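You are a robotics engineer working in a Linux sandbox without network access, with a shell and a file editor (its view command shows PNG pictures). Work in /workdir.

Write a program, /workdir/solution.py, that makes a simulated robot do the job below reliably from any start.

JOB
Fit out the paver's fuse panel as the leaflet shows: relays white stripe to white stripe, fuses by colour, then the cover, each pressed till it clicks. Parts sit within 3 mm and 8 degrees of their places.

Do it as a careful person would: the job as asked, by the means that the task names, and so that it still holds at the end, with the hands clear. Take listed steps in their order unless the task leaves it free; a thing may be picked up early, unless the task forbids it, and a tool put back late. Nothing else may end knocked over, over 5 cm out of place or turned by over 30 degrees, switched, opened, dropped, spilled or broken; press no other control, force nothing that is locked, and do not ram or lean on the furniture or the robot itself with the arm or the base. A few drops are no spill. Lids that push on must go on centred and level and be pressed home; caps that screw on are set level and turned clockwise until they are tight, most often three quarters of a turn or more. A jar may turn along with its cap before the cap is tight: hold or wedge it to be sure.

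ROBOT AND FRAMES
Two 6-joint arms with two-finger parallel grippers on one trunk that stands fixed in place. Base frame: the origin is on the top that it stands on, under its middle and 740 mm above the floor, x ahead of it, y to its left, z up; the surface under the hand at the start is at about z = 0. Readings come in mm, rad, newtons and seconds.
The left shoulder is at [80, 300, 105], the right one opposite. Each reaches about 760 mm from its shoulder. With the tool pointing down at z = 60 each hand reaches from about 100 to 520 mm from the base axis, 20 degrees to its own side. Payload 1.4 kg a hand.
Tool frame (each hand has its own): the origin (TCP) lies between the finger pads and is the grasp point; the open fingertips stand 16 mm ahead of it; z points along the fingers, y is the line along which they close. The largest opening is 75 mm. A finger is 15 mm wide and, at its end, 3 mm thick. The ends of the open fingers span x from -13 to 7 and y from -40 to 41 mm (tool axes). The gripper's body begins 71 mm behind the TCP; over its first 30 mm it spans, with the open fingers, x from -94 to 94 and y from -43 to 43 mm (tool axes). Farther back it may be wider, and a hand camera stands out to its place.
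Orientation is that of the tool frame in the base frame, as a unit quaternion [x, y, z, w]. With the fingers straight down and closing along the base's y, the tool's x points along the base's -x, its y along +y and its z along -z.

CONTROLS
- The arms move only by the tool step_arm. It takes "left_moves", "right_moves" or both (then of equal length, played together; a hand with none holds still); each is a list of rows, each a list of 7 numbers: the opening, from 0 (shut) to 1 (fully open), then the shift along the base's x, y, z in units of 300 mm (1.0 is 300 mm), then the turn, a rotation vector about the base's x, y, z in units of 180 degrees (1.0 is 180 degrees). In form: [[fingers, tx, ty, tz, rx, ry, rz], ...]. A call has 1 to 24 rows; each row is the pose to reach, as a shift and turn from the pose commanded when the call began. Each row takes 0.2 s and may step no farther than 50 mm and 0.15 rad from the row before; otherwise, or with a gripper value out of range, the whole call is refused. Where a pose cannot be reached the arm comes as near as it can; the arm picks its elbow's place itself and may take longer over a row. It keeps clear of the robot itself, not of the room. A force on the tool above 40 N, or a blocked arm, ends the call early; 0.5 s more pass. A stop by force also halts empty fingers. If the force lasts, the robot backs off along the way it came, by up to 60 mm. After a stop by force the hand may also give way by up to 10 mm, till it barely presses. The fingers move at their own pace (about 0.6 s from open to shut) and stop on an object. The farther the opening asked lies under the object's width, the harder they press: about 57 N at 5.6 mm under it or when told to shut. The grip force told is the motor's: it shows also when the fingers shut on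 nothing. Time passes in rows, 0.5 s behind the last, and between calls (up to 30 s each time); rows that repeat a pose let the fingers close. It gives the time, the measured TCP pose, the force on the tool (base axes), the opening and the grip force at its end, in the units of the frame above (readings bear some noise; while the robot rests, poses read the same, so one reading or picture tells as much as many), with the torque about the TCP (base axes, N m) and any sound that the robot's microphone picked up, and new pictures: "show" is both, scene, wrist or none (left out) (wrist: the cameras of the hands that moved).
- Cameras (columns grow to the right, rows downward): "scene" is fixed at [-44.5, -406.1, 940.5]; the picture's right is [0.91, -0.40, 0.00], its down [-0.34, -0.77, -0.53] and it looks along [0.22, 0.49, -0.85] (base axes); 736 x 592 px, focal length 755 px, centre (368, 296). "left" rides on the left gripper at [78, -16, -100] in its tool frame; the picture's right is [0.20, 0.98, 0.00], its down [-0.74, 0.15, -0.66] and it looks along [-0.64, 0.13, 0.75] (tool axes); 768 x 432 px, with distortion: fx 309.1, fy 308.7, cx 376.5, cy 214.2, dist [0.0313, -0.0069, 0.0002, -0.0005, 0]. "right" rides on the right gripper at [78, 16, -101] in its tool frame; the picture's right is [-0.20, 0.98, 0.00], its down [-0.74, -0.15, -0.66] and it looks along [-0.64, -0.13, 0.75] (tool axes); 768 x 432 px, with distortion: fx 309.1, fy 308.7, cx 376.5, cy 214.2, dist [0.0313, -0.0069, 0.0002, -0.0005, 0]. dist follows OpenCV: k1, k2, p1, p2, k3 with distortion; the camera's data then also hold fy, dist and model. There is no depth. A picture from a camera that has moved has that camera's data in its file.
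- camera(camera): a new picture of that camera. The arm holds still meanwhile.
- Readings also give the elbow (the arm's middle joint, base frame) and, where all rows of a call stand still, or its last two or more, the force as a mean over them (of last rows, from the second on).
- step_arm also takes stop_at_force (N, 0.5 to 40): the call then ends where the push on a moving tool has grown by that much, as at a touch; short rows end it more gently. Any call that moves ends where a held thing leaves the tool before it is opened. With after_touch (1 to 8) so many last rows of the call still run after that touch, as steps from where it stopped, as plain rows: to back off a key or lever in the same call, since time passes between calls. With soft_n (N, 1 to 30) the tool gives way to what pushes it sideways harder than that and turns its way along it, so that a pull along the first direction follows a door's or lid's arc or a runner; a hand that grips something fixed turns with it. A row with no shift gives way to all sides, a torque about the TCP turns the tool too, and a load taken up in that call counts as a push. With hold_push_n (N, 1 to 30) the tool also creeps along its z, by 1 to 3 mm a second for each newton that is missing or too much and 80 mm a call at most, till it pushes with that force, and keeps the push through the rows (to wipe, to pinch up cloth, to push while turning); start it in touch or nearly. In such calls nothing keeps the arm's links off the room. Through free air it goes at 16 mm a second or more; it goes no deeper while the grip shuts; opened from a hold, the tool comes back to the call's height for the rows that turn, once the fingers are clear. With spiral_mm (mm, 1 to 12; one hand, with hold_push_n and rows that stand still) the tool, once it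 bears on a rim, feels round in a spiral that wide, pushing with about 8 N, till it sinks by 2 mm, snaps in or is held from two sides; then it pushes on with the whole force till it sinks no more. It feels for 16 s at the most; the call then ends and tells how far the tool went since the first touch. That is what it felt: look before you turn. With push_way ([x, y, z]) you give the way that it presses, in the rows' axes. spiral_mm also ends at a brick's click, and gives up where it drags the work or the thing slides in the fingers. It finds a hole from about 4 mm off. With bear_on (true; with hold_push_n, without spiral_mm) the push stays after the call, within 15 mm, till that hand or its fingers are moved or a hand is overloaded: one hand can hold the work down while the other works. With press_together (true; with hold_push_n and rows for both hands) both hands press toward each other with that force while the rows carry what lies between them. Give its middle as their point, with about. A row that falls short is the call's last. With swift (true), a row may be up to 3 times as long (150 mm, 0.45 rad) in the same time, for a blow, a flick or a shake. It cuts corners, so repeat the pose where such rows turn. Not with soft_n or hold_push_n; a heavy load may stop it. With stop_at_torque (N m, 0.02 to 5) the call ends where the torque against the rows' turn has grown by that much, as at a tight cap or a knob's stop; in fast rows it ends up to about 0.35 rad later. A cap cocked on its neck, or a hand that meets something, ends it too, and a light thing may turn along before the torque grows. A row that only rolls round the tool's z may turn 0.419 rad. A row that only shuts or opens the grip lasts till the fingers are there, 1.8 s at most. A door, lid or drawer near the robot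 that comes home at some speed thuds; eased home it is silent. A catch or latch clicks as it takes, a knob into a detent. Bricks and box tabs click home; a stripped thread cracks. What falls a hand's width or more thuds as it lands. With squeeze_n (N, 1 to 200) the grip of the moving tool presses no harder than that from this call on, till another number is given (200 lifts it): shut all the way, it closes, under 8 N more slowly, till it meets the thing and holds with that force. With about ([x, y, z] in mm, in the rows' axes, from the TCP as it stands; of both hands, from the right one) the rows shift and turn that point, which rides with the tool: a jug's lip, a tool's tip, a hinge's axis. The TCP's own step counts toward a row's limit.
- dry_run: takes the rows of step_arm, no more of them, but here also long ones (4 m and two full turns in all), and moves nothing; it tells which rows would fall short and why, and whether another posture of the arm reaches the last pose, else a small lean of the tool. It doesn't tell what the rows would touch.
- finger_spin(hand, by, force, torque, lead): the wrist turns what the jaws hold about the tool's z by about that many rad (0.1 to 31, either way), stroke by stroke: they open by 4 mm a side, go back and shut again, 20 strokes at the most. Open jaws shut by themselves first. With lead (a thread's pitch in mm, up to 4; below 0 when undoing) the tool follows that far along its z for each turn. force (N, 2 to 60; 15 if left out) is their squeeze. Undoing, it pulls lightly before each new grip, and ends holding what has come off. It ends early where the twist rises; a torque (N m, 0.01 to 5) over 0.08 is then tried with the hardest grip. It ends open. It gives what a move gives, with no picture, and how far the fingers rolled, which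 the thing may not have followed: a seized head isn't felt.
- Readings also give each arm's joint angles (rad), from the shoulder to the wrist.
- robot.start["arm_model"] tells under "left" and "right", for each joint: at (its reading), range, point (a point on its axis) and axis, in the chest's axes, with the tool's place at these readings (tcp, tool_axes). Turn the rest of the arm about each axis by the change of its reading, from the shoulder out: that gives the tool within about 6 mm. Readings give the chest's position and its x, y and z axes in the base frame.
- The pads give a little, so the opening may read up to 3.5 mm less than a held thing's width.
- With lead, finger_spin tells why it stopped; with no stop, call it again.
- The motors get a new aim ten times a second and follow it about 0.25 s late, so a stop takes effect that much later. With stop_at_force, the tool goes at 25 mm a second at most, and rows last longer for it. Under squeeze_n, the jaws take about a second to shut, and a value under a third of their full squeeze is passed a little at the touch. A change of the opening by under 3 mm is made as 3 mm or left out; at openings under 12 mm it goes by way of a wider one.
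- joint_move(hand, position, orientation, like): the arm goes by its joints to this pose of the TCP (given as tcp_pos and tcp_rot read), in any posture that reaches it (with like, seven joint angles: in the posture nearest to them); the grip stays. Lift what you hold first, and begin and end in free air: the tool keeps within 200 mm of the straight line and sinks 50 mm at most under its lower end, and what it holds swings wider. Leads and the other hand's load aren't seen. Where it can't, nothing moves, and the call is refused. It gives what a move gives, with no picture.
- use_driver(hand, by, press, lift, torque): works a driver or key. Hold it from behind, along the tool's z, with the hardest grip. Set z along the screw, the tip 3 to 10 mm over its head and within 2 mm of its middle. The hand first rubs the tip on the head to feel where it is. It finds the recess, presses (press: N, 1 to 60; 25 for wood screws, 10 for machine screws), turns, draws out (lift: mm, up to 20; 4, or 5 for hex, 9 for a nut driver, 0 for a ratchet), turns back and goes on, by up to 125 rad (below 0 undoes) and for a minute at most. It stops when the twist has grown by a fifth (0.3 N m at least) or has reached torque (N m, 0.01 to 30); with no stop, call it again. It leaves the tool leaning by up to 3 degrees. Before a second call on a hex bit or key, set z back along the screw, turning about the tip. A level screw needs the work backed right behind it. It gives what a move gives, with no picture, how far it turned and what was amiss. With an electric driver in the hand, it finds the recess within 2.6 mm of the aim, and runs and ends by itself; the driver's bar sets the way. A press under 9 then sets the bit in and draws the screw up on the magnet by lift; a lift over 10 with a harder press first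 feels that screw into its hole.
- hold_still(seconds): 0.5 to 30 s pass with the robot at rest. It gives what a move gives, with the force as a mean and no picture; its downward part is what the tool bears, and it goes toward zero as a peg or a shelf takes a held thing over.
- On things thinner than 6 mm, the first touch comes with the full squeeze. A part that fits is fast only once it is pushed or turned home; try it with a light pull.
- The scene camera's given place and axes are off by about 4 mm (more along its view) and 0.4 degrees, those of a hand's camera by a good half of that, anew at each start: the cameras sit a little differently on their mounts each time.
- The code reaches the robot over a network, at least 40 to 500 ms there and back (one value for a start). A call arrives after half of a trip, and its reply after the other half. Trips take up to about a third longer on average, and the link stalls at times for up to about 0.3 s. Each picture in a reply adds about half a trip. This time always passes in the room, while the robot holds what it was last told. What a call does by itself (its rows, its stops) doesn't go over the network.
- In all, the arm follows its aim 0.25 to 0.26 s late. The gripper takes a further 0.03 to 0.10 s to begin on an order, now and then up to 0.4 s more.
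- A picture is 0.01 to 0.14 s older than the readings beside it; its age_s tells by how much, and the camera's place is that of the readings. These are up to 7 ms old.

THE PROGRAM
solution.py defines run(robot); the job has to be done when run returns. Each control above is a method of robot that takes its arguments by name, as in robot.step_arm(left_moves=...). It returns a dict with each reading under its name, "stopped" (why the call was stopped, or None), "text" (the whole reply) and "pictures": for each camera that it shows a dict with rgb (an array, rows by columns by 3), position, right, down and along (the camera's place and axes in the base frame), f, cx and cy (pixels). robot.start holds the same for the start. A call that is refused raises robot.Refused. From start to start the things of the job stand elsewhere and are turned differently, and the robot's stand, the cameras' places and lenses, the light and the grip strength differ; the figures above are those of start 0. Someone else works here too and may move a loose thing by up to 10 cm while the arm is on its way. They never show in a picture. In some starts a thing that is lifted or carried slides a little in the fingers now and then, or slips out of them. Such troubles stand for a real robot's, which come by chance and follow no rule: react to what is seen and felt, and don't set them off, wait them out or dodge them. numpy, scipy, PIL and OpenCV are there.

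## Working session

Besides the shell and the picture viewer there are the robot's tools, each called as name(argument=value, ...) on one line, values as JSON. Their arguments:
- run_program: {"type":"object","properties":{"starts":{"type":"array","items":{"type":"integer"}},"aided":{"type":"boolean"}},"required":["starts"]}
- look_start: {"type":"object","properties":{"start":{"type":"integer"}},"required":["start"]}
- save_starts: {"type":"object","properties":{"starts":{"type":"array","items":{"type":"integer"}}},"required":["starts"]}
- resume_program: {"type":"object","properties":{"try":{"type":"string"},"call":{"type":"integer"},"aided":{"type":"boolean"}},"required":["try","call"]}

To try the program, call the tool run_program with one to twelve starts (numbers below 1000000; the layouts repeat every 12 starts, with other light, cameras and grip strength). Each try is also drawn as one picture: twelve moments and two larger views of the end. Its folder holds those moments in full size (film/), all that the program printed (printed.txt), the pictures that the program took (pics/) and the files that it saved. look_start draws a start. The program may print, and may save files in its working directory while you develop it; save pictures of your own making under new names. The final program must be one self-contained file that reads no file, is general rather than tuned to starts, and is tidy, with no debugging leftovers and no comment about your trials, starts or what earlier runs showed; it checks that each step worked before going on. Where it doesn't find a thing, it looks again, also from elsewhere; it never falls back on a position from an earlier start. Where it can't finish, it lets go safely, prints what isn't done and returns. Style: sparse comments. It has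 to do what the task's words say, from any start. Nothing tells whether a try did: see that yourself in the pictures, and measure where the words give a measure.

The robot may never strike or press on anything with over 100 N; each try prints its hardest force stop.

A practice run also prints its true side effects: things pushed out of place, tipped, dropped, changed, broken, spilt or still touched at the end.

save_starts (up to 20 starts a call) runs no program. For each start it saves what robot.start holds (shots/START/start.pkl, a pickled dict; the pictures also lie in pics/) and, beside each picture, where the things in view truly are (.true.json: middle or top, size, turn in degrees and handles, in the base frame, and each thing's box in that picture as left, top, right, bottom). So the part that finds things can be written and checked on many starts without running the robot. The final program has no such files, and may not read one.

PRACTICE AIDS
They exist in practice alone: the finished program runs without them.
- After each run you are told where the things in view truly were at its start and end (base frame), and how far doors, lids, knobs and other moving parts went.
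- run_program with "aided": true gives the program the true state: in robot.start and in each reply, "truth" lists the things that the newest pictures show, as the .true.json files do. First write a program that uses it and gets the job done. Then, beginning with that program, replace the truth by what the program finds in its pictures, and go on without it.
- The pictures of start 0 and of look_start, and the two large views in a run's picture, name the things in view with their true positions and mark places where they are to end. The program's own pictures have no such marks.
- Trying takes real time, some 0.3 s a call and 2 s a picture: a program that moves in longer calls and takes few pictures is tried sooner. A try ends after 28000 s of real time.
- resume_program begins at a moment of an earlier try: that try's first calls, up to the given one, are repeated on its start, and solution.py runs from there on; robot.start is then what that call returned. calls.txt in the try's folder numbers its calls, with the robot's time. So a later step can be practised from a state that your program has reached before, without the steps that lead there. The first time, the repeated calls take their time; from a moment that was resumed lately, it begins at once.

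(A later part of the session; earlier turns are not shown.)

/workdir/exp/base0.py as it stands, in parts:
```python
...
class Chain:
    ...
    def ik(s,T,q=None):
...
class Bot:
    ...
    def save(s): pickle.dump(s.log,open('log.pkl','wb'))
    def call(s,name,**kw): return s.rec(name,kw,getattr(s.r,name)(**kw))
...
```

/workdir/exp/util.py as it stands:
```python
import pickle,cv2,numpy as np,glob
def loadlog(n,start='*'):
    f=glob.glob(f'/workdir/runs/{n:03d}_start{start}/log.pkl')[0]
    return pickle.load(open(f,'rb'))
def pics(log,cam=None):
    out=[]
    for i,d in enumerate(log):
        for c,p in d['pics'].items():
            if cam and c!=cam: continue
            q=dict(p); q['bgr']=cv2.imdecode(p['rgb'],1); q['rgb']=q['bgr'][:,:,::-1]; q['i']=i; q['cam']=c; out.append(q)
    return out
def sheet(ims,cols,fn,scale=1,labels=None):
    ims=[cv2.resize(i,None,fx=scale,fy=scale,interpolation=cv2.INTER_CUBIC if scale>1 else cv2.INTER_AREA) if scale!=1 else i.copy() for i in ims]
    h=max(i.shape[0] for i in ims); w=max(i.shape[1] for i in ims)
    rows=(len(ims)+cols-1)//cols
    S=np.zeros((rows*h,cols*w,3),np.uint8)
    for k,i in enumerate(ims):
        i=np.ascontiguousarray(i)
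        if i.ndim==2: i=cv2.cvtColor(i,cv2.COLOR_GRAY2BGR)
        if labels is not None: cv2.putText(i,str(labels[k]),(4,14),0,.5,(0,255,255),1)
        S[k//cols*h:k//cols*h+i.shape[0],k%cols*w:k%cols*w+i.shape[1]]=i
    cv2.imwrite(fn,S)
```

View /workdir/v/a.png

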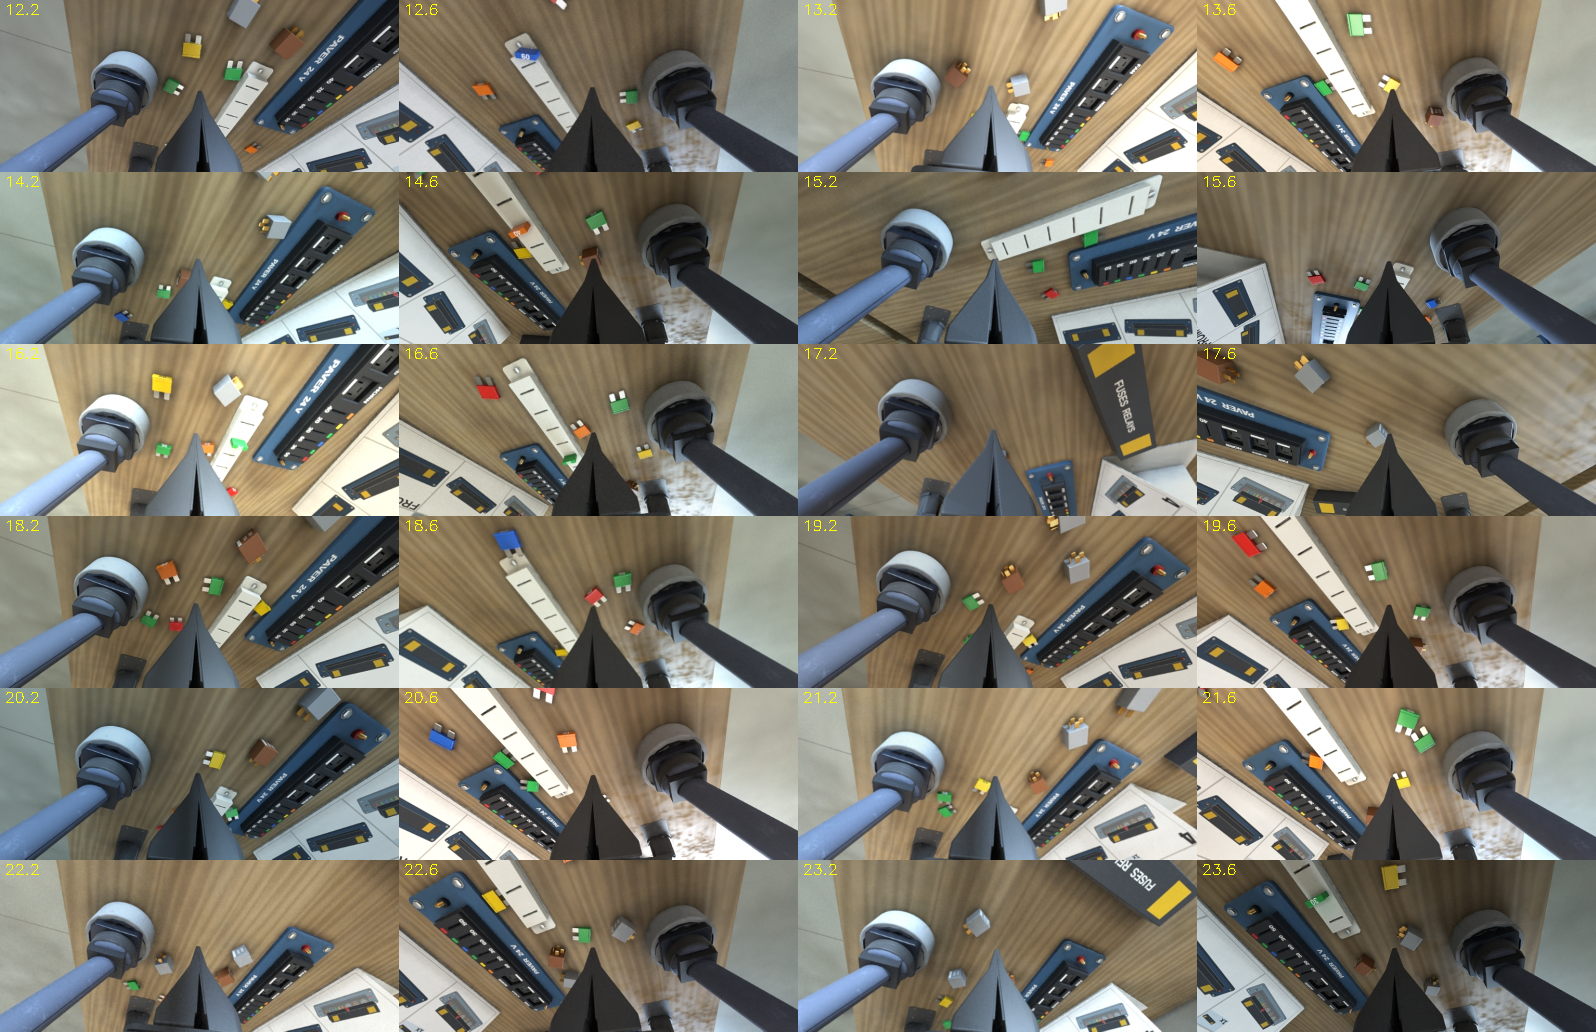

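```bash
cd /workdir; cat > src/a_geom.py <<'EOF'
"""Fit out the paver's fuse panel: relays, fuses, cover."""
import itertools

import cv2
import numpy as np
from scipy.spatial.transform import Rotation

norm = np.linalg.norm
UP = np.array([0., 0., 1.])


# ---------------------------------------------------------------- geometry

def rotation(vector):
    return cv2.Rodrigues(np.array(vector, float))[0]


def rotvec(R):
    return Rotation.from_matrix(R).as_rotvec()


def rx(deg):
    return rotation([np.radians(deg), 0, 0])


def ry(deg):
    return rotation([0, np.radians(deg), 0])


def rz(deg):
    return rotation([0, 0, np.radians(deg)])


def frame(R=None, p=(0, 0, 0)):
    T = np.eye(4)
    if R is not None:
        T[:3, :3] = R
    T[:3, 3] = p
    return T


def shift(x=0., y=0., z=0.):
    return frame(None, (x, y, z))


def inv(T):
    return frame(T[:3, :3].T, -T[:3, :3].T @ T[:3, 3])


def apply(T, points):
    return np.asarray(points, float) @ T[:3, :3].T + T[:3, 3]


def nudged(T, step):
    """T moved by step[:3] and turned about its own origin by step[3:], in base axes."""
    return frame(rotation(step[3:]) @ T[:3, :3], T[:3, 3] + step[:3])


def gap(A, B):
    """The step that takes B to A."""
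    return np.r_[A[:3, 3] - B[:3, 3], rotvec(A[:3, :3] @ B[:3, :3].T)]


def unit(v):
    return v / np.maximum(norm(v, axis=-1, keepdims=True), 1e-9)


def heading(v):
    return float(np.degrees(np.arctan2(v[1], v[0])))


def angle(a, b):
    return float(np.degrees(np.arccos(np.clip(unit(a) @ unit(b), -1, 1))))


def tool(p, yaw=0., pitch=0., roll=0.):
    """Fingers down, camera looking along yaw; pitch swings the fingers that way."""
    return frame(rz(yaw) @ ry(-pitch) @ rx(roll) @ np.diag([-1., 1., -1.]), p)


def corners(lo, hi):
    return np.array(list(itertools.product(*zip(lo, hi))), float)


# ---------------------------------------------------------------- pictures

class View:
    """A picture with its lens and the best estimate of its camera's pose."""

    def __init__(self, picture):
        self.rgb = np.asarray(picture['rgb'], np.float32)
        self.size = np.array(self.rgb.shape[1::-1])
        self.f = np.array([picture['f'], picture.get('fy', picture['f'])], float)
        self.c = np.array([picture['cx'], picture['cy']], float)
        self.dist = np.array(picture.get('dist', np.zeros(5)), float)
        axes = np.array([picture['right'], picture['down'], picture['along']], float).T
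        self.read = frame(Rotation.from_matrix(axes).as_matrix(), picture['position'])
        self.pose = self.read
        self.blind = np.zeros(self.rgb.shape[:2], np.uint8)

    def project(self, points, pose=None):
        X = apply(inv(self.pose if pose is None else pose), points)
        z = np.maximum(X[..., 2], 5.)
        x, y = X[..., 0] / z, X[..., 1] / z
        k1, k2, p1, p2, k3 = self.dist
        r = np.minimum(x * x + y * y, 3.)
        g = 1 + r * (k1 + r * (k2 + r * k3))
        u = x * g + 2 * p1 * x * y + p2 * (r + 2 * x * x)
        v = y * g + 2 * p2 * x * y + p1 * (r + 2 * y * y)
        return np.stack([u, v], -1) * self.f + self.c

    def rays(self, pixels):
        K = np.array([[self.f[0], 0, self.c[0]], [0, self.f[1], self.c[1]], [0, 0, 1]])
        xy = cv2.undistortPoints(np.array(pixels, float).reshape(-1, 1, 2), K, self.dist)[:, 0]
        return unit(np.c_[xy, np.ones(len(xy))] @ self.pose[:3, :3].T)

    def on_level(self, pixels, z):
        rays, eye = self.rays(pixels), self.pose[:3, 3]
        return eye + rays * ((z - eye[2]) / np.minimum(rays[:, 2], -1e-3))[:, None]

    def sample(self, pixels, image=None, border=0):
        p = np.asarray(pixels, np.float32)
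        image = self.rgb if image is None else image
        flat = p.reshape(-1, 1, 2) if p.ndim != 3 else p
        out = cv2.remap(image, flat, None, cv2.INTER_LINEAR, borderValue=(border,) * 3)
        return out.reshape(p.shape[:-1] + image.shape[2:])

    def sees(self, pixels):
        return self.sample(pixels, self.blind, 255) == 0

    def hide(self, points, mask=None, grow=2):
        """Marks the outline of a convex body as blind."""
        hull = cv2.convexHull(np.clip(self.project(points), -4000, 4000).round().astype(np.int32))
        mask = self.blind if mask is None else mask
        cv2.fillConvexPoly(mask, hull, 255)
        if grow:
            cv2.polylines(mask, [hull], True, 255, 2 * grow)


def grid(xs, ys, z):
    X, Y = np.meshgrid(xs, ys, indexing='ij')
    return np.stack([X, Y, np.full(X.shape, float(z))], -1)
EOF
cat > src/b_panel.py <<'EOF'


# ---------------------------------------------------------------- the panel
# Panel frame: on the table under the block's middle, x towards the colour tags, y towards the relays.

BLOCK_TOP = 32.
SLOT_Y = -15. - 19. * np.arange(6)
SOCKET_Y = 99. - 40. * np.arange(3)
SLOT_COLOURS = ('orange', 'yellow', 'green', 'blue', 'green', 'red')
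SOCKET_COLOURS = ('grey', 'brown', 'grey')
HUES = dict(red=357., orange=22., yellow=51., green=135., blue=222.)

# Printed marks: middle, half sizes and inked area. Tags, numbers, stripes, names, plate lettering.
MARKS = np.array(
    [(20.5, y, BLOCK_TOP, 3., 5., 51.) for y in SLOT_Y]
    + [(-20.5, y + d, BLOCK_TOP, 3.5, 5.5, a)
       for y, d, a in zip(SLOT_Y, (-.2, -.1, -.15, .1, -.15, 0.), (49, 50, 53, 55, 55, 56))]
    + [(-20.3, y, BLOCK_TOP, 2., 10.5, 80.) for y in SOCKET_Y]
    + [(21.15, 98.85, BLOCK_TOP, 3.2, 9., 80.), (21.1, 58.95, BLOCK_TOP, 2.6, 12., 94.),
       (21.1, 18.7, BLOCK_TOP, 3.2, 12., 108.)]
    + [(-41.75, 17.95, BLOCK_TOP - 26., 4.5, 21., 255.), (-41.95, -25.3, BLOCK_TOP - 26., 4.5, 13., 131.)])


def hue_sat(rgb):
    hsv = cv2.cvtColor(np.asarray(rgb, np.float32).reshape(-1, 1, 3) / 255, cv2.COLOR_RGB2HSV)
    hsv = hsv.reshape(np.shape(rgb))
    return hsv[..., 0], hsv[..., 1]


def hue_gap(a, b):
    return np.abs((a - b + 180) % 360 - 180)


def bright_spots(view, where, xs, ys):
    """Small bright patches at the block's height: places in the frame `where`, and colours."""
    pixels = view.project(apply(where, grid(xs, ys, BLOCK_TOP)))
    image = view.sample(pixels)
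    value = cv2.GaussianBlur(image.max(2), (0, 0), 1.)
    value[~view.sees(pixels)] = 255
    ground = cv2.morphologyEx(value, cv2.MORPH_OPEN, np.ones((13, 13)))
    peak = cv2.dilate(value, np.ones((7, 7)))
    mask = (value - ground > np.maximum(.22 * ground, 16)) & (value > (ground + peak) / 2 - 6)
    count, labels, stats, middles = cv2.connectedComponentsWithStats(
        cv2.morphologyEx(mask.astype(np.uint8), cv2.MORPH_CLOSE, np.ones((3, 3))))
    places, colours = [], []
    for k in range(1, count):
        x, y, w, h, area = stats[k]
        if 20 < area < 260 and max(w, h) < 34:
            places.append((xs[0] + middles[k, 1], ys[0] + middles[k, 0]))
            colours.append(image[y:y + h, x:x + w][labels[y:y + h, x:x + w] == k].mean(0))
    return np.array(places).reshape(-1, 2), np.array(colours).reshape(-1, 3)


def match_marks(places, colours, guess, gate):
    """Pairs of mark and spot under a map of the marks onto the spots."""
    hue, sat = hue_sat(colours)
    far = norm(guess[:, None] - places[None], axis=2)
    for k, name in enumerate(SLOT_COLOURS):
        far[k, (hue_gap(hue, HUES[name]) > 24) | (sat < .3)] = 1e3
    far[6:, sat > .45] = 1e3
    return [(k, j) for k, j in enumerate(far.argmin(1)) if far[k, j] < gate]


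def grow_match(places, colours, pairs):
    model = np.c_[MARKS[:18, :2], np.ones(18)]
    for gate in (5., 4.5, 4.):
        k, j = np.array(pairs).T
        a, b = model[k, 0] + 1j * model[k, 1], places[j] @ [1, 1j]
        scale = np.vdot(a - a.mean(), b - b.mean()) / max(np.vdot(a - a.mean(), a - a.mean()).real, 1e-9)
        z = (model[:, 0] + 1j * model[:, 1] - a.mean()) * (scale if len(k) > 1 else 1) + b.mean()
        guess = np.c_[z.real, z.imag]
        if len(k) > 5 and np.ptp(model[k, 0]) > 30 and np.ptp(model[k, 1]) > 50:
            guess = model @ np.linalg.lstsq(model[k], places[j], rcond=None)[0]
        pairs = match_marks(places, colours, guess, gate)
        if len(pairs) < 2:
            break
    return pairs


def solve_camera(view, points, pixels, noise, prior, spread):
    """The camera's pose that best explains known points, and what they tell of it."""
    pose = view.pose
    hold = np.diag(1 / np.square(spread))
    for _ in range(8):
        now = view.project(points, pose)
        J = np.stack([(view.project(points, nudged(pose, 1e-4 * e)) - now) / 1e-4 for e in np.eye(6)], -1)
        miss = norm(pixels - now, axis=1)
        scale = np.maximum(2 * noise, 2 * np.median(miss))
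        weight = 1 / noise ** 2 / (1 + (miss / scale) ** 2) ** 2
        info = np.einsum('n,nai,naj->ij', weight, J, J)
        pull = np.einsum('n,nai,na->i', weight, J, pixels - now)
        pose = nudged(pose, np.linalg.solve(info + hold, pull + hold @ gap(prior, pose)))
    return pose, info, norm(pixels - view.project(points, pose), axis=1)


def find_panel(view):
    """Searches a whole picture for the panel; its pose as this picture has it, or None."""
    places, colours = bright_spots(view, np.eye(4), np.arange(130., 680.), np.arange(-480., 480.))
    if len(places) < 8:
        return None
    hue, sat = hue_sat(colours)
    tags = [np.flatnonzero((hue_gap(hue, HUES[c]) < 24) & (sat > .3)) for c in SLOT_COLOURS]
    best = []
    for a, b in itertools.combinations(range(6), 2):
        for i, j in itertools.product(tags[a], tags[b]):
            if .8 < norm(places[i] - places[j]) / (19. * (b - a)) < 1.25:
                best = max(best, grow_match(places, colours, [(a, i), (b, j)]), key=len)
    if len(best) < 9 or sum(k < 6 for k, _ in best) < 3:
        return None
    k, j = np.array(best).T
    a, b = MARKS[k, :2] @ [1, 1j], places[j] @ [1, 1j]
    turn = np.exp(1j * np.angle(np.vdot(a - a.mean(), b - b.mean())))
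    origin = b.mean() - turn * a.mean()
    return frame(rz(np.angle(turn, deg=True)), (origin.real, origin.imag, 0))


def measure_mark(view, panel, k, margin):
    x, y, z, hx, hy, inked = MARKS[k]
    step = .33
    xs, ys = np.arange(-hx - margin, hx + margin + .01, step), np.arange(-hy - margin, hy + margin + .01, step)
    for _ in range(4):
        patch = grid(x + xs - xs.mean(), y + ys - ys.mean(), z)
        pixels = view.project(apply(panel, patch))
        image = view.sample(pixels)
        if k < 6:
            value = image @ np.float32([.2, .5, .3]) + .5 * np.ptp(image, axis=2)
        else:
            value = image.mean(2) if k < 18 else image[..., 0]
        rim = np.r_[value[0], value[-1], value[:, 0], value[:, -1]]
        ground, top = np.median(rim), np.percentile(value, 92)
        if top - ground < 16 or not view.sees(pixels[::3, ::3]).all():
            return None
        weight = np.clip((value - ground) / (top - ground) - .3, 0, .5)
        x, y = np.tensordot(weight, patch[..., :2], 2) / weight.sum()
    area = (weight > .2).sum() * step ** 2
    if np.percentile(np.abs(rim - ground), 97) > .42 * (top - ground) or not .72 < area / inked < 1.4:
        return None
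    return view.project(apply(panel, (x, y, z)))


def sight_panel(view, panel, spread, reach=25.):
    """Sets the view's pose from the panel's marks; returns the information gained, or None."""
    prior = view.pose
    places, colours = bright_spots(view, panel, np.arange(-35. - reach, 35. + reach),
                                   np.arange(-130. - reach, 125. + reach))
    best, score = [], 0.
    if len(places):
        for k, j in itertools.product(range(18), range(len(places))):
            off = places[j] - MARKS[k, :2]
            if norm(off) < reach:
                pairs = match_marks(places, colours, MARKS[:18, :2] + off, 3.5)
                if len(pairs) >= max(3, len(best) - 3):
                    pairs = grow_match(places, colours, pairs)
                    if len(pairs) - norm(off) / reach > score:
                        best, score = pairs, len(pairs) - norm(off) / reach
    if len(best) < 4:
        return None
    k, j = np.array(best).T
    pixels = view.project(apply(panel, np.c_[places[j], np.full(len(j), BLOCK_TOP)]))
    view.pose = solve_camera(view, apply(panel, MARKS[k, :3]), pixels, np.full(len(k), .8), prior, spread)[0]
    for margin in (2.2, 1.8):
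        found = {k: measure_mark(view, panel, k, margin) for k in range(len(MARKS))}
        k = np.array([k for k in found if found[k] is not None], int)
        if len(k) < 5:
            view.pose = prior
            return None
        pixels = np.array([found[i] for i in k])
        view.pose, info, miss = solve_camera(view, apply(panel, MARKS[k, :3]), pixels,
                                             np.where(k < 18, .15, .25), prior, spread)
    if (miss < .6).sum() < max(5, .7 * len(k)):
        view.pose = prior
        return None
    view.marks = (apply(panel, MARKS[k[miss < .8], :3]), pixels[miss < .8])
    return info
EOF
cat > exp/t1.py <<'EOF'
import sys,time; sys.path.insert(0,'exp')
from util import *
exec(open('src/a_geom.py').read()+open('src/b_panel.py').read())
np.set_printoptions(precision=1,suppress=True,linewidth=150)
out={}
for s in range(12,24):
    log=loadlog(4,s); P=pics(log)
    fs=[];t=time.time();txt=''
    for k,p in enumerate(P):
        v=View(p); T=find_panel(v)
        if T is not None:
            fs.append([*T[:2,3],heading(T[:,0])]); txt+=f' {k}:{np.array(fs[-1])}'
    print(s,round(time.time()-t,1),txt)
    m=np.median(fs,0); out[s%12]=m; T=frame(rz(m[2]),(m[0],m[1],0)); txt=''
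    for k,p in enumerate(P):
        v=View(p); i=sight_panel(v,T,np.r_[[15]*3,[.08]*3],35)
        if i is not None and k>0:
            g=gap(v.pose,v.read); txt+=f'\n    {k}{p["cam"][0]}:{len(v.marks[0])} {g[:3]} {np.degrees(g[3:])}'
    if s<16: print(txt[1:])
pickle.dump(out,open('exp/panels.pkl','wb'))
EOF
python3 exp/t1.py
```

```text
12 0.8  0:[331.1 148.7  -0. ] 5:[349.1 148.2   3.5] 6:[336.3 150.4   3.4] 8:[353.7 182.4  -1.7] 9:[356.  178.4  -2.6]
    4l:11 [17.   5.6 -2.4] [-0.7  1.3 -2.5]
    5l:17 [20.   6.7 -4.2] [ 0.9  1.3 -2.6]
    6l:11 [18.4  7.2 -4.8] [ 0.2  1.  -3.3]
    8r:17 [24.8  1.6 -8. ] [-1.4  1.   0.9]
    9r:8 [23.   3.8 -8.9] [-2.7 -0.4  0.8]
    10r:10 [25.2  2.9 -8.3] [-2.2  0.9  1.3]
13 0.7  0:[330.   44.3   0.1] 5:[314.3  47.    8.2] 6:[318.7  33.6   7.1] 9:[346.2  70.6  -6. ] 10:[343.   66.5  -5. ]
    5l:15 [19.9  4.6  2.5] [ 3.5 -1.7 -4.8]
    6l:14 [12.1  7.1  1.8] [ 4.  -0.9 -5. ]
    8r:7 [  9.5  22.3 -11.4] [-0.5  0.9  3.9]
    9r:16 [11.  -9.9 -0.1] [-3.5 -0.2  2.9]
    10r:16 [  5.8 -10.8  -1.1] [-3.   0.7  3.3]
14 0.8  0:[343.6  54.5   0.3] 4:[343.3  30.3   4.5] 5:[324.7  38.    5.8] 6:[327.9  36.4   4.7] 9:[325.4  21.4   0.1] 10:[329.3  34.1  -1.5]
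    4l:10 [ -4.5 -20.   -2.9] [ 2.9 -0.   0.1]
    5l:17 [  0.7 -23.3  -2.8] [ 3.6 -1.7  0.2]
    6l:17 [  0.8 -17.9  -3.4] [ 3.6 -0.7 -0.2]
    8r:16 [  5.3 -18.1  -9.2] [ 0.2 -3.1  3.8]
    9r:18 [  0.2 -16.2 -11.5] [ 1.7 -2.6  3.8]
    10r:17 [ -2.8 -11.7 -11. ] [ 0.8 -3.2  4.1]
15 0.7  0:[413.3 157.6 -45.2] 5:[419.  158.7 -45.4] 6:[415.7 162.8 -44.5]
    2l:8 [ 2.9  5.7 -4.1] [-0.6 -1.5 -0.5]
    3l:5 [ 1.2  5.3 -4.2] [ 0.1 -2.  -0.3]
    4l:11 [ 1.2  4.  -6.3] [-0.9 -1.2 -0.2]
    5l:11 [-1.1  4.  -7.6] [-0.9 -0.6 -0.3]
    6l:14 [-1.   3.3 -6.7] [-0.9 -0.9 -0.8]
16 0.7  5:[321.1 166.6   7.1] 6:[311.4 152.9   7.1] 8:[337.7 151.6  -3.7] 9:[315.1 124.6  -2.5] 10:[330.9 146.8  -2.8]
17 0.7  0:[ 434.6 -159.2   45.4] 1:[ 421.9 -153.5   44.2] 7:[ 431.6 -166.3   45.8] 8:[ 437.2 -145.8   42.9] 10:[ 412.6 -146.1   42.3]
18 0.7  0:[335.7 148.9  -0.1] 5:[341.6 136.2  -0.7] 6:[338.6 145.9  -0.6] 8:[344.4 164.1   0.3] 9:[353.7 174.1  -0.6] 10:[344.8 162.2  -0.9]
19 0.8  0:[335.1  60.1   0. ] 4:[322.9  45.   -4.4] 5:[337.   35.4  -4.6] 6:[340.1  49.3  -4. ] 8:[336.8  84.9   1.4] 9:[335.1  90.8  -0.1] 10:[338.2  73.1   1. ]
20 0.8  0:[329.2  59.6  -0.2] 4:[321.6  47.1  -1.9] 5:[327.4  49.   -2.2] 6:[333.3  53.8  -1.7] 9:[337.5  57.1   3. ] 10:[337.3  45.9   2.2]
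21 0.7  4:[326.5 -13.8  -0.2] 5:[316.3  -7.5  -0.5] 6:[330.7  -7.7  -0.2] 9:[325.3  11.5  -0.3] 10:[333.    7.6  -0.2]
22 0.7  0:[318.5 -30.2  -0.2] 4:[335.2 -44.    1.8] 5:[329.6 -40.8   1.5] 9:[323.1 -39.1  -2.7] 10:[328.5 -40.6  -2.3]
23 0.7  0:[335.1 -61.8   0.5] 4:[ 339.6 -110.2    0.9] 5:[311.3 -90.5   1.6] 6:[327.4 -86.    0.6] 9:[311.  -30.7  -2.7] 10:[324.6 -31.1  -2.1]
```

```bash
cd /workdir; cat > exp/e3.py <<'EOF'
def run(robot):
    b=Bot(robot); rng=np.random.default_rng(1)
    try:
        v=View(robot.start['pictures']['scene']); Tp=find_panel(v)
        if Tp is None: Tp=shift(335,150,0)
        for h,sg in (('left',1),('right',-1)):
            c=Chain(robot.start['arm_model'][h],np.array([0,0,105.]))
            cam=inv(b.T(h))@View(robot.start['pictures'][h]).read
            home=tool((260,300*sg,160),0,3)
            b.call('joint_move',hand=h,position=list(home[:3,3]),orientation=list(Rot.from_matrix(home[:3,:3]).as_quat()))
            cmd=home; b.log[-1]['cmd']={h:cmd}; b.open[h]=0
            def go(T,**kw):
                nonlocal cmd
                g=gap(T,cmd); r=b.shift(h,g[:3],g[3:],**kw); cmd=T; b.log[-1]['cmd']={h:cmd}
                return r
            n=0
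            while n<22:
                T=Tp@tool((rng.uniform(-130,-20),rng.uniform(-150,170),rng.uniform(85,190)),rng.uniform(-125,125),rng.uniform(-20,40),rng.uniform(-25,25))
                q=c.ik(T)
                if q is None or (np.minimum(q-c.rng[:,0],c.rng[:,1]-q)<.08).any(): continue
                if apply(T,[(-94,43,-71),(-94,-43,-71),(90,0,-88)])[:,2].min()<85: continue
                if norm(T[:2,3]-[60,300*sg])>500 or T[1,3]*sg<-120: continue
                v=View(robot.start['pictures'][h]); v.pose=T@cam
                uv=v.project(apply(Tp,MARKS[:,:3]))
                ok=(uv[:,0]>20)&(uv[:,0]<748)&(uv[:,1]>15)&(uv[:,1]<300)&(abs(uv[:,0]-374)>(uv[:,1]-150)*.6)
                d=unit(v.pose[:3,3]-Tp[:3,3])
                if ok.sum()<16 or d[2]<.6: continue
                mid=gap(T,cmd)
                if norm(mid[3:])>1.7: continue
                n+=1
                r=go(T,hold=3,show='wrist')
                if n%5==0:
                    for k in range(2):
                        go(nudged(T,np.r_[rng.normal(0,8,3),rng.normal(0,.05,3)]),hold=3,show='wrist')
            T=Tp@tool((-40,0,110),-40*sg,5)
            go(T,hold=3)
            for ax in range(3):
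                for k in list(range(1,7))+list(range(5,-7,-1))+list(range(-5,1)):
                    go(nudged(T,np.eye(6)[ax]*2*k),hold=1)
            b.log[-1]['mark']='steps'
            go(nudged(T,np.eye(6)[0]*30),hold=0)
            for k in range(4): go(cmd,hold=0)
            go(home,hold=1)
    finally:
        b.save()
EOF
cat src/a_geom.py src/b_panel.py <(sed 's/^def tool/def tool0/; s/^def inv/def inv0/' exp/base0.py) exp/e3.py > solution.py
```

```text
(no output)
```

run_program(starts=[13,14,23])

```text
start 13: the program ran to its end; ended at 385 s after 220 calls; force stops 0; side effects: none; picture: runs/005_start13/film.png
truly, at the start (base frame, mm): orange fuse middle [383.0, -180.0, 4.0], turned -166.0 degrees; yellow fuse middle [142.0, -49.0, 4.0], turned -50.0 degrees; green fuse middle [256.0, -83.0, 4.0], turned -177.0 degrees; blue fuse middle [314.0, -337.0, 4.0], turned -130.0 degrees; green fuse middle [147.0, -157.0, 4.0], turned 161.0 degrees; red fuse middle [176.0, -267.0, 4.0], turned 89.0 degrees; grey relay middle [183.0, 190.0, 14.0], turned -57.0 degrees; brown relay middle [77.0, 54.0, 14.0], turned 61.0 degrees; grey relay middle [187.0, 57.0, 14.0], turned -147.0 degrees; fuse panel cover middle [387.0, 391.0, 18.0], turned 58.0 degrees; terminals box middle [665.0, -430.0, 30.0], turned -95.0 degrees; fuse panel leaflet middle [578.0, 20.0, 133.0], turned -84.0 degrees; contact cleaner can middle [665.0, 550.0, 99.0], turned -70.0 degrees
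truly, at the end (base frame, mm): orange fuse middle [383.0, -180.0, 4.0], turned -166.0 degrees; yellow fuse middle [142.0, -49.0, 4.0], turned -50.0 degrees; green fuse middle [256.0, -83.0, 4.0], turned -177.0 degrees; blue fuse middle [314.0, -337.0, 4.0], turned -130.0 degrees; green fuse middle [147.0, -157.0, 4.0], turned 161.0 degrees; red fuse middle [176.0, -267.0, 4.0], turned 89.0 degrees; brown relay middle [77.0, 54.0, 14.0], turned 61.0 degrees; grey relay middle [187.0, 57.0, 14.0], turned -147.0 degrees; fuse panel cover middle [387.0, 391.0, 18.0], turned 58.0 degrees; fuse panel leaflet middle [578.0, 20.0, 133.0], turned -84.0 degrees; terminals box middle [665.0, -430.0, 30.0], turned -95.0 degrees

start 14: the program ran to its end; ended at 311 s after 220 calls; force stops 0; side effects: none; picture: runs/005_start14/film.png
truly, at the start (base frame, mm): orange fuse middle [215.0, -106.0, 22.0], turned -90.0 degrees; yellow fuse middle [255.0, -65.0, 4.0], turned -101.0 degrees; green fuse middle [103.0, -62.0, 4.0], turned 96.0 degrees; blue fuse middle [27.0, -175.0, 4.0], turned 49.0 degrees; green fuse middle [303.0, -222.0, 4.0], turned 35.0 degrees; red fuse middle [143.0, -172.0, 4.0], turned -84.0 degrees; grey relay middle [176.0, 208.0, 14.0], turned -14.0 degrees; brown relay middle [141.0, -8.0, 14.0], turned -2.0 degrees; grey relay middle [237.0, 142.0, 14.0], turned -165.0 degrees; fuse panel cover middle [393.0, 310.0, 18.0], turned -28.0 degrees; fuse panel leaflet middle [535.0, -32.0, 133.0], turned -110.0 degrees; contact cleaner can middle [665.0, 550.0, 99.0], turned -70.0 degrees; terminals box middle [665.0, -430.0, 30.0], turned -95.0 degrees
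truly, at the end (base frame, mm): orange fuse middle [215.0, -106.0, 22.0], turned -90.0 degrees; yellow fuse middle [255.0, -65.0, 4.0], turned -101.0 degrees; green fuse middle [103.0, -62.0, 4.0], turned 96.0 degrees; blue fuse middle [27.0, -175.0, 4.0], turned 49.0 degrees; green fuse middle [303.0, -222.0, 4.0], turned 35.0 degrees; red fuse middle [143.0, -172.0, 4.0], turned -84.0 degrees; grey relay middle [176.0, 208.0, 14.0], turned -14.0 degrees; brown relay middle [141.0, -8.0, 14.0], turned -2.0 degrees; grey relay middle [237.0, 142.0, 14.0], turned -165.0 degrees; fuse panel cover middle [393.0, 310.0, 18.0], turned -28.0 degrees; fuse panel leaflet middle [535.0, -32.0, 133.0], turned -110.0 degrees

start 23: the program ran to its end; ended at 354 s after 220 calls; force stops 0; side effects: none; picture: runs/005_start23/film.png
truly, at the start (base frame, mm): orange fuse middle [291.0, -277.0, 4.0], turned 110.0 degrees; yellow fuse middle [102.0, -147.0, 4.0], turned 165.0 degrees; green fuse middle [215.0, -168.0, 22.0], turned -90.0 degrees; blue fuse middle [325.0, -387.0, 4.0], turned -156.0 degrees; green fuse middle [143.0, -248.0, 4.0], turned 26.0 degrees; red fuse middle [130.0, -372.0, 4.0], turned -137.0 degrees; grey relay middle [106.0, 80.0, 14.0], turned -121.0 degrees; brown relay middle [219.0, -22.0, 14.0], turned 114.0 degrees; grey relay middle [114.0, -55.0, 14.0], turned -52.0 degrees; fuse panel cover middle [259.0, 236.0, 18.0], turned 177.0 degrees; fuse panel leaflet middle [524.0, -165.0, 133.0], turned -100.0 degrees; contact cleaner can middle [665.0, 450.0, 99.0], turned -70.0 degrees; terminals box middle [665.0, -530.0, 30.0], turned -95.0 degrees
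truly, at the end (base frame, mm): orange fuse middle [291.0, -277.0, 4.0], turned 110.0 degrees; yellow fuse middle [102.0, -147.0, 4.0], turned 165.0 degrees; green fuse middle [215.0, -168.0, 22.0], turned -90.0 degrees; blue fuse middle [325.0, -387.0, 4.0], turned -156.0 degrees; green fuse middle [143.0, -248.0, 4.0], turned 26.0 degrees; red fuse middle [130.0, -372.0, 4.0], turned -137.0 degrees; grey relay middle [106.0, 80.0, 14.0], turned -121.0 degrees; brown relay middle [219.0, -22.0, 14.0], turned 114.0 degrees; grey relay middle [114.0, -55.0, 14.0], turned -52.0 degrees; fuse panel cover middle [259.0, 236.0, 18.0], turned 177.0 degrees; fuse panel leaflet middle [524.0, -165.0, 133.0], turned -100.0 degrees
```

```bash
ls /workdir/runs | tail -3
```

```text
005_start13
005_start14
005_start23
```

```bash
cd /workdir; cat > exp/kin.py <<'EOF'
import sys,time; sys.path.insert(0,'exp')
from util import *
exec(open('src/a_geom.py').read()+open('src/b_panel.py').read())
from scipy.optimize import least_squares
np.set_printoptions(precision=2,suppress=True,linewidth=170)
G0=np.array([20,105,264,-60,245,74,166.3,44.,0,0])
def fk(q,sg,G=G0):
    P=np.array([[60,300*sg,0],[60+G[0],300*sg,G[1]],[60+G[0],300*sg,G[1]+G[2]],[60+G[0]+G[3],300*sg,G[1]+G[2]+G[4]],[60+G[0]+G[3],300*sg,G[1]+G[2]+G[4]+G[5]],[60+G[0]+G[3],300*sg,G[1]+G[2]+G[4]+G[5]]],float)
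    A=np.array([[0,0,-sg],[0,1,0],[0,1,0],[0,1,0],[-sg,0,0],[0,0,-sg]],float)
    q=np.array(q)-[0,0,0,0,np.pi/2,0]
    T=np.eye(4);PP=[];AA=[]
    for i in range(6):
        PP.append(apply(T,P[i])); AA.append(T[:3,:3]@A[i])
        R=rotation(A[i]*q[i]); T=T@frame(R,P[i]-R@P[i])
    return T@frame(None,P[5]+[G[7],G[8],G[6]]),np.array(PP),np.array(AA)
def jac(q,sg):
    T,P,A=fk(q,sg); return np.vstack([np.cross(A,T[:3,3]-P).T,A.T])
def ik(T,q,sg):
    q=np.array(q)
    for i in range(10): q=q+np.linalg.solve(jac(q,sg),gap(T,fk(q,sg)[0]))
    return q
def rq(d,h): return np.array(d[h+'_joint angles'])[[0,1,3,4,5,6]]
def rT(d,h): return frame(Rotation.from_quat(d[h+'_tcp_rot']).as_matrix(),d[h+'_tcp_pos'])
EOF
cat > exp/t2.py <<'EOF'
exec(open('exp/kin.py').read())
import cv2
ims=[]
for s in (13,14,23):
  log=loadlog(5,s)
  for h,sg in (('left',1),('right',-1)):
    D=[d for d in log if h in d.get('cmd',{})]
    f=lambda G: np.concatenate([gap(rT(d,h),fk(rq(d,h),sg,G)[0])[:3] for d in D[:32]])
    r=least_squares(f,G0); print(s,h,r.x,np.std(r.fun), np.std([gap(rT(d,h),fk(rq(d,h),sg,G0)[0]) for d in D],0)*[1,1,1,57,57,57])
    Q=np.array([ik(rT(d,h),rq(d,h),sg) for d in D]); C=np.array([ik(d['cmd'][h],rq(d,h),sg) for d in D])
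    E=np.degrees(C-Q)
    dq=np.sign(np.diff(C,axis=0))
    n=31
    for j in range(6):
        up=E[1:n,j][dq[:n-1,j]>0]; dn=E[1:n,j][dq[:n-1,j]<0]
        print('   j',j,'up %.2f+-%.2f dn %.2f+-%.2f'%(np.median(up),up.std(),np.median(dn),dn.std()))
    im=np.full((240,1500,3),255,np.uint8)
    for j in range(6):
        c=np.degrees(C[n:-6,j]-C[n,j]); q=np.degrees(Q[n:-6,j]-C[n,j])
        for a,col in ((c,(0,0,255)),(q,(255,0,0))):
            cv2.polylines(im,[np.c_[j*250+np.arange(len(a))*3.3,120-a*35].astype(np.int32)],False,col)
    ims.append(im)
    if s==13:
        for d in D[-7:]: print(d['time_s'],gap(rT(d,h),d['cmd'][h])*[1,1,1,57,57,57],d[h+'_force'])
cv2.imwrite('v/a.png',np.vstack(ims[:4]))
EOF
python3 exp/t2.py
```

```text
13 left [ 19.6  105.7  263.79 -59.85 245.48  74.32 166.18  44.1   -0.     0.  ] 0.2153452282484895 [0.22 0.2  0.23 0.06 0.06 0.06]
   j 0 up 0.32+-0.22 dn -0.35+-0.28
   j 1 up 1.03+-0.61 dn -1.25+-0.73
   j 2 up 0.68+-0.50 dn -1.26+-0.44
   j 3 up 1.17+-0.55 dn -0.95+-0.78
   j 4 up 1.14+-0.49 dn -1.12+-0.73
   j 5 up 0.76+-0.18 dn -0.69+-0.17
180.3 [-2.48 -2.22 -8.   -0.24  1.06  0.03] [-2.4, 3.1, -4.3]
181.4 [ 0.62 -4.02  4.9  -2.02 -1.07  0.86] [-6.8, 6.3, -3.2]
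182.4 [-0.78 -1.62  3.4  -1.41 -0.45  0.39] [-6.5, 5.4, -3.4]
183.5 [-0.68 -1.62  3.5  -1.41 -0.45  0.39] [-5.3, 4.9, -2.6]
184.6 [-0.68 -1.72  3.5  -1.41 -0.45  0.39] [-5.7, 5.3, -3.1]
185.7 [-0.58 -1.72  3.5  -1.41 -0.45  0.39] [-6.6, 6.1, -3.2]
188.6 [ 8.1  -1.3  -2.8  -0.01 -0.89  0.46] [5.4, -1.2, 2.3]
13 right [ 20.45 105.32 264.24 -59.66 244.6   73.99 166.54  44.04  -0.03   0.  ] 0.23448312689598 [0.25 0.24 0.28 0.07 0.07 0.07]
   j 0 up 0.36+-0.25 dn -0.25+-0.13
   j 1 up 1.09+-0.62 dn -1.18+-0.56
   j 2 up 0.92+-0.76 dn -1.20+-0.89
   j 3 up 1.28+-0.38 dn -1.20+-0.81
   j 4 up 0.94+-0.66 dn -0.87+-0.52
   j 5 up 0.77+-0.25 dn -0.69+-0.17
376.1 [-0.38  1.18 -2.1   0.6   0.34  0.19] [-5.3, -7.7, -4.6]
377.1 [ 1.52  8.28  3.7   2.27 -1.11 -0.95] [-7.7, -11.0, -5.6]
378.2 [-1.28  3.38  3.5   1.12 -0.31 -0.64] [-9.5, -10.5, -6.7]
379.3 [-1.18  3.48  3.6   1.12 -0.31 -0.64] [-8.4, -11.3, -5.9]
380.4 [-1.18  3.48  3.6   1.12 -0.31 -0.64] [-8.4, -10.8, -6.2]
381.5 [-1.08  3.58  3.6   1.27 -0.38 -0.64] [-8.6, -10.0, -5.2]
384.9 [ 8.    0.    1.1  -1.12 -0.89 -0.71] [5.7, 1.2, 3.3]
14 left [ 19.68 105.79 264.15 -59.51 245.27  74.31 166.27  43.93   0.02   0.  ] 0.21307680691254618 [0.22 0.2  0.22 0.06 0.06 0.08]
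   j 0 up 0.36+-0.22 dn -0.35+-0.11
   j 1 up 1.20+-0.54 dn -1.32+-0.83
   j 2 up 0.83+-0.66 dn -1.29+-0.52
   j 3 up 1.11+-0.55 dn -1.15+-0.86
   j 4 up 1.13+-0.68 dn -1.04+-0.74
   j 5 up 0.71+-0.17 dn -0.68+-0.18
14 right [ 19.66 104.49 264.17 -60.44 245.3   74.2  166.03  44.    -0.04   0.  ] 0.2298721368033627 [0.27 0.28 0.28 0.07 0.07 0.07]
   j 0 up 0.27+-0.15 dn -0.30+-0.12
   j 1 up 1.19+-0.45 dn -1.15+-0.46
   j 2 up 0.80+-0.55 dn -1.12+-0.61
   j 3 up 1.37+-0.69 dn -1.55+-0.57
   j 4 up 0.80+-0.15 dn -0.78+-0.51
   j 5 up 0.78+-0.21 dn -0.91+-0.26
23 left [ 20.07 105.19 263.88 -60.21 244.75  74.27 166.34  43.94  -0.07   0.  ] 0.25743159231043883 [0.25 0.24 0.29 0.07 0.06 0.07]
   j 0 up 0.33+-0.11 dn -0.23+-0.13
   j 1 up 1.18+-0.32 dn -1.23+-0.37
   j 2 up 0.56+-0.44 dn -1.36+-0.32
   j 3 up 0.85+-0.61 dn -0.91+-0.38
   j 4 up 0.82+-0.15 dn -0.82+-0.23
   j 5 up 1.09+-0.14 dn -0.84+-0.24
23 right [ 20.5  105.12 263.89 -59.83 244.5   74.4  165.86  43.95   0.01   0.  ] 0.24455005986733525 [0.24 0.25 0.27 0.07 0.07 0.06]
   j 0 up 0.30+-0.13 dn -0.34+-0.13
   j 1 up 1.01+-0.23 dn -1.04+-0.52
   j 2 up 0.89+-0.61 dn -1.50+-0.29
   j 3 up 1.45+-0.24 dn -1.44+-0.67
   j 4 up 0.97+-0.51 dn -0.86+-0.69
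   j 5 up 0.89+-0.24 dn -0.92+-0.42
```

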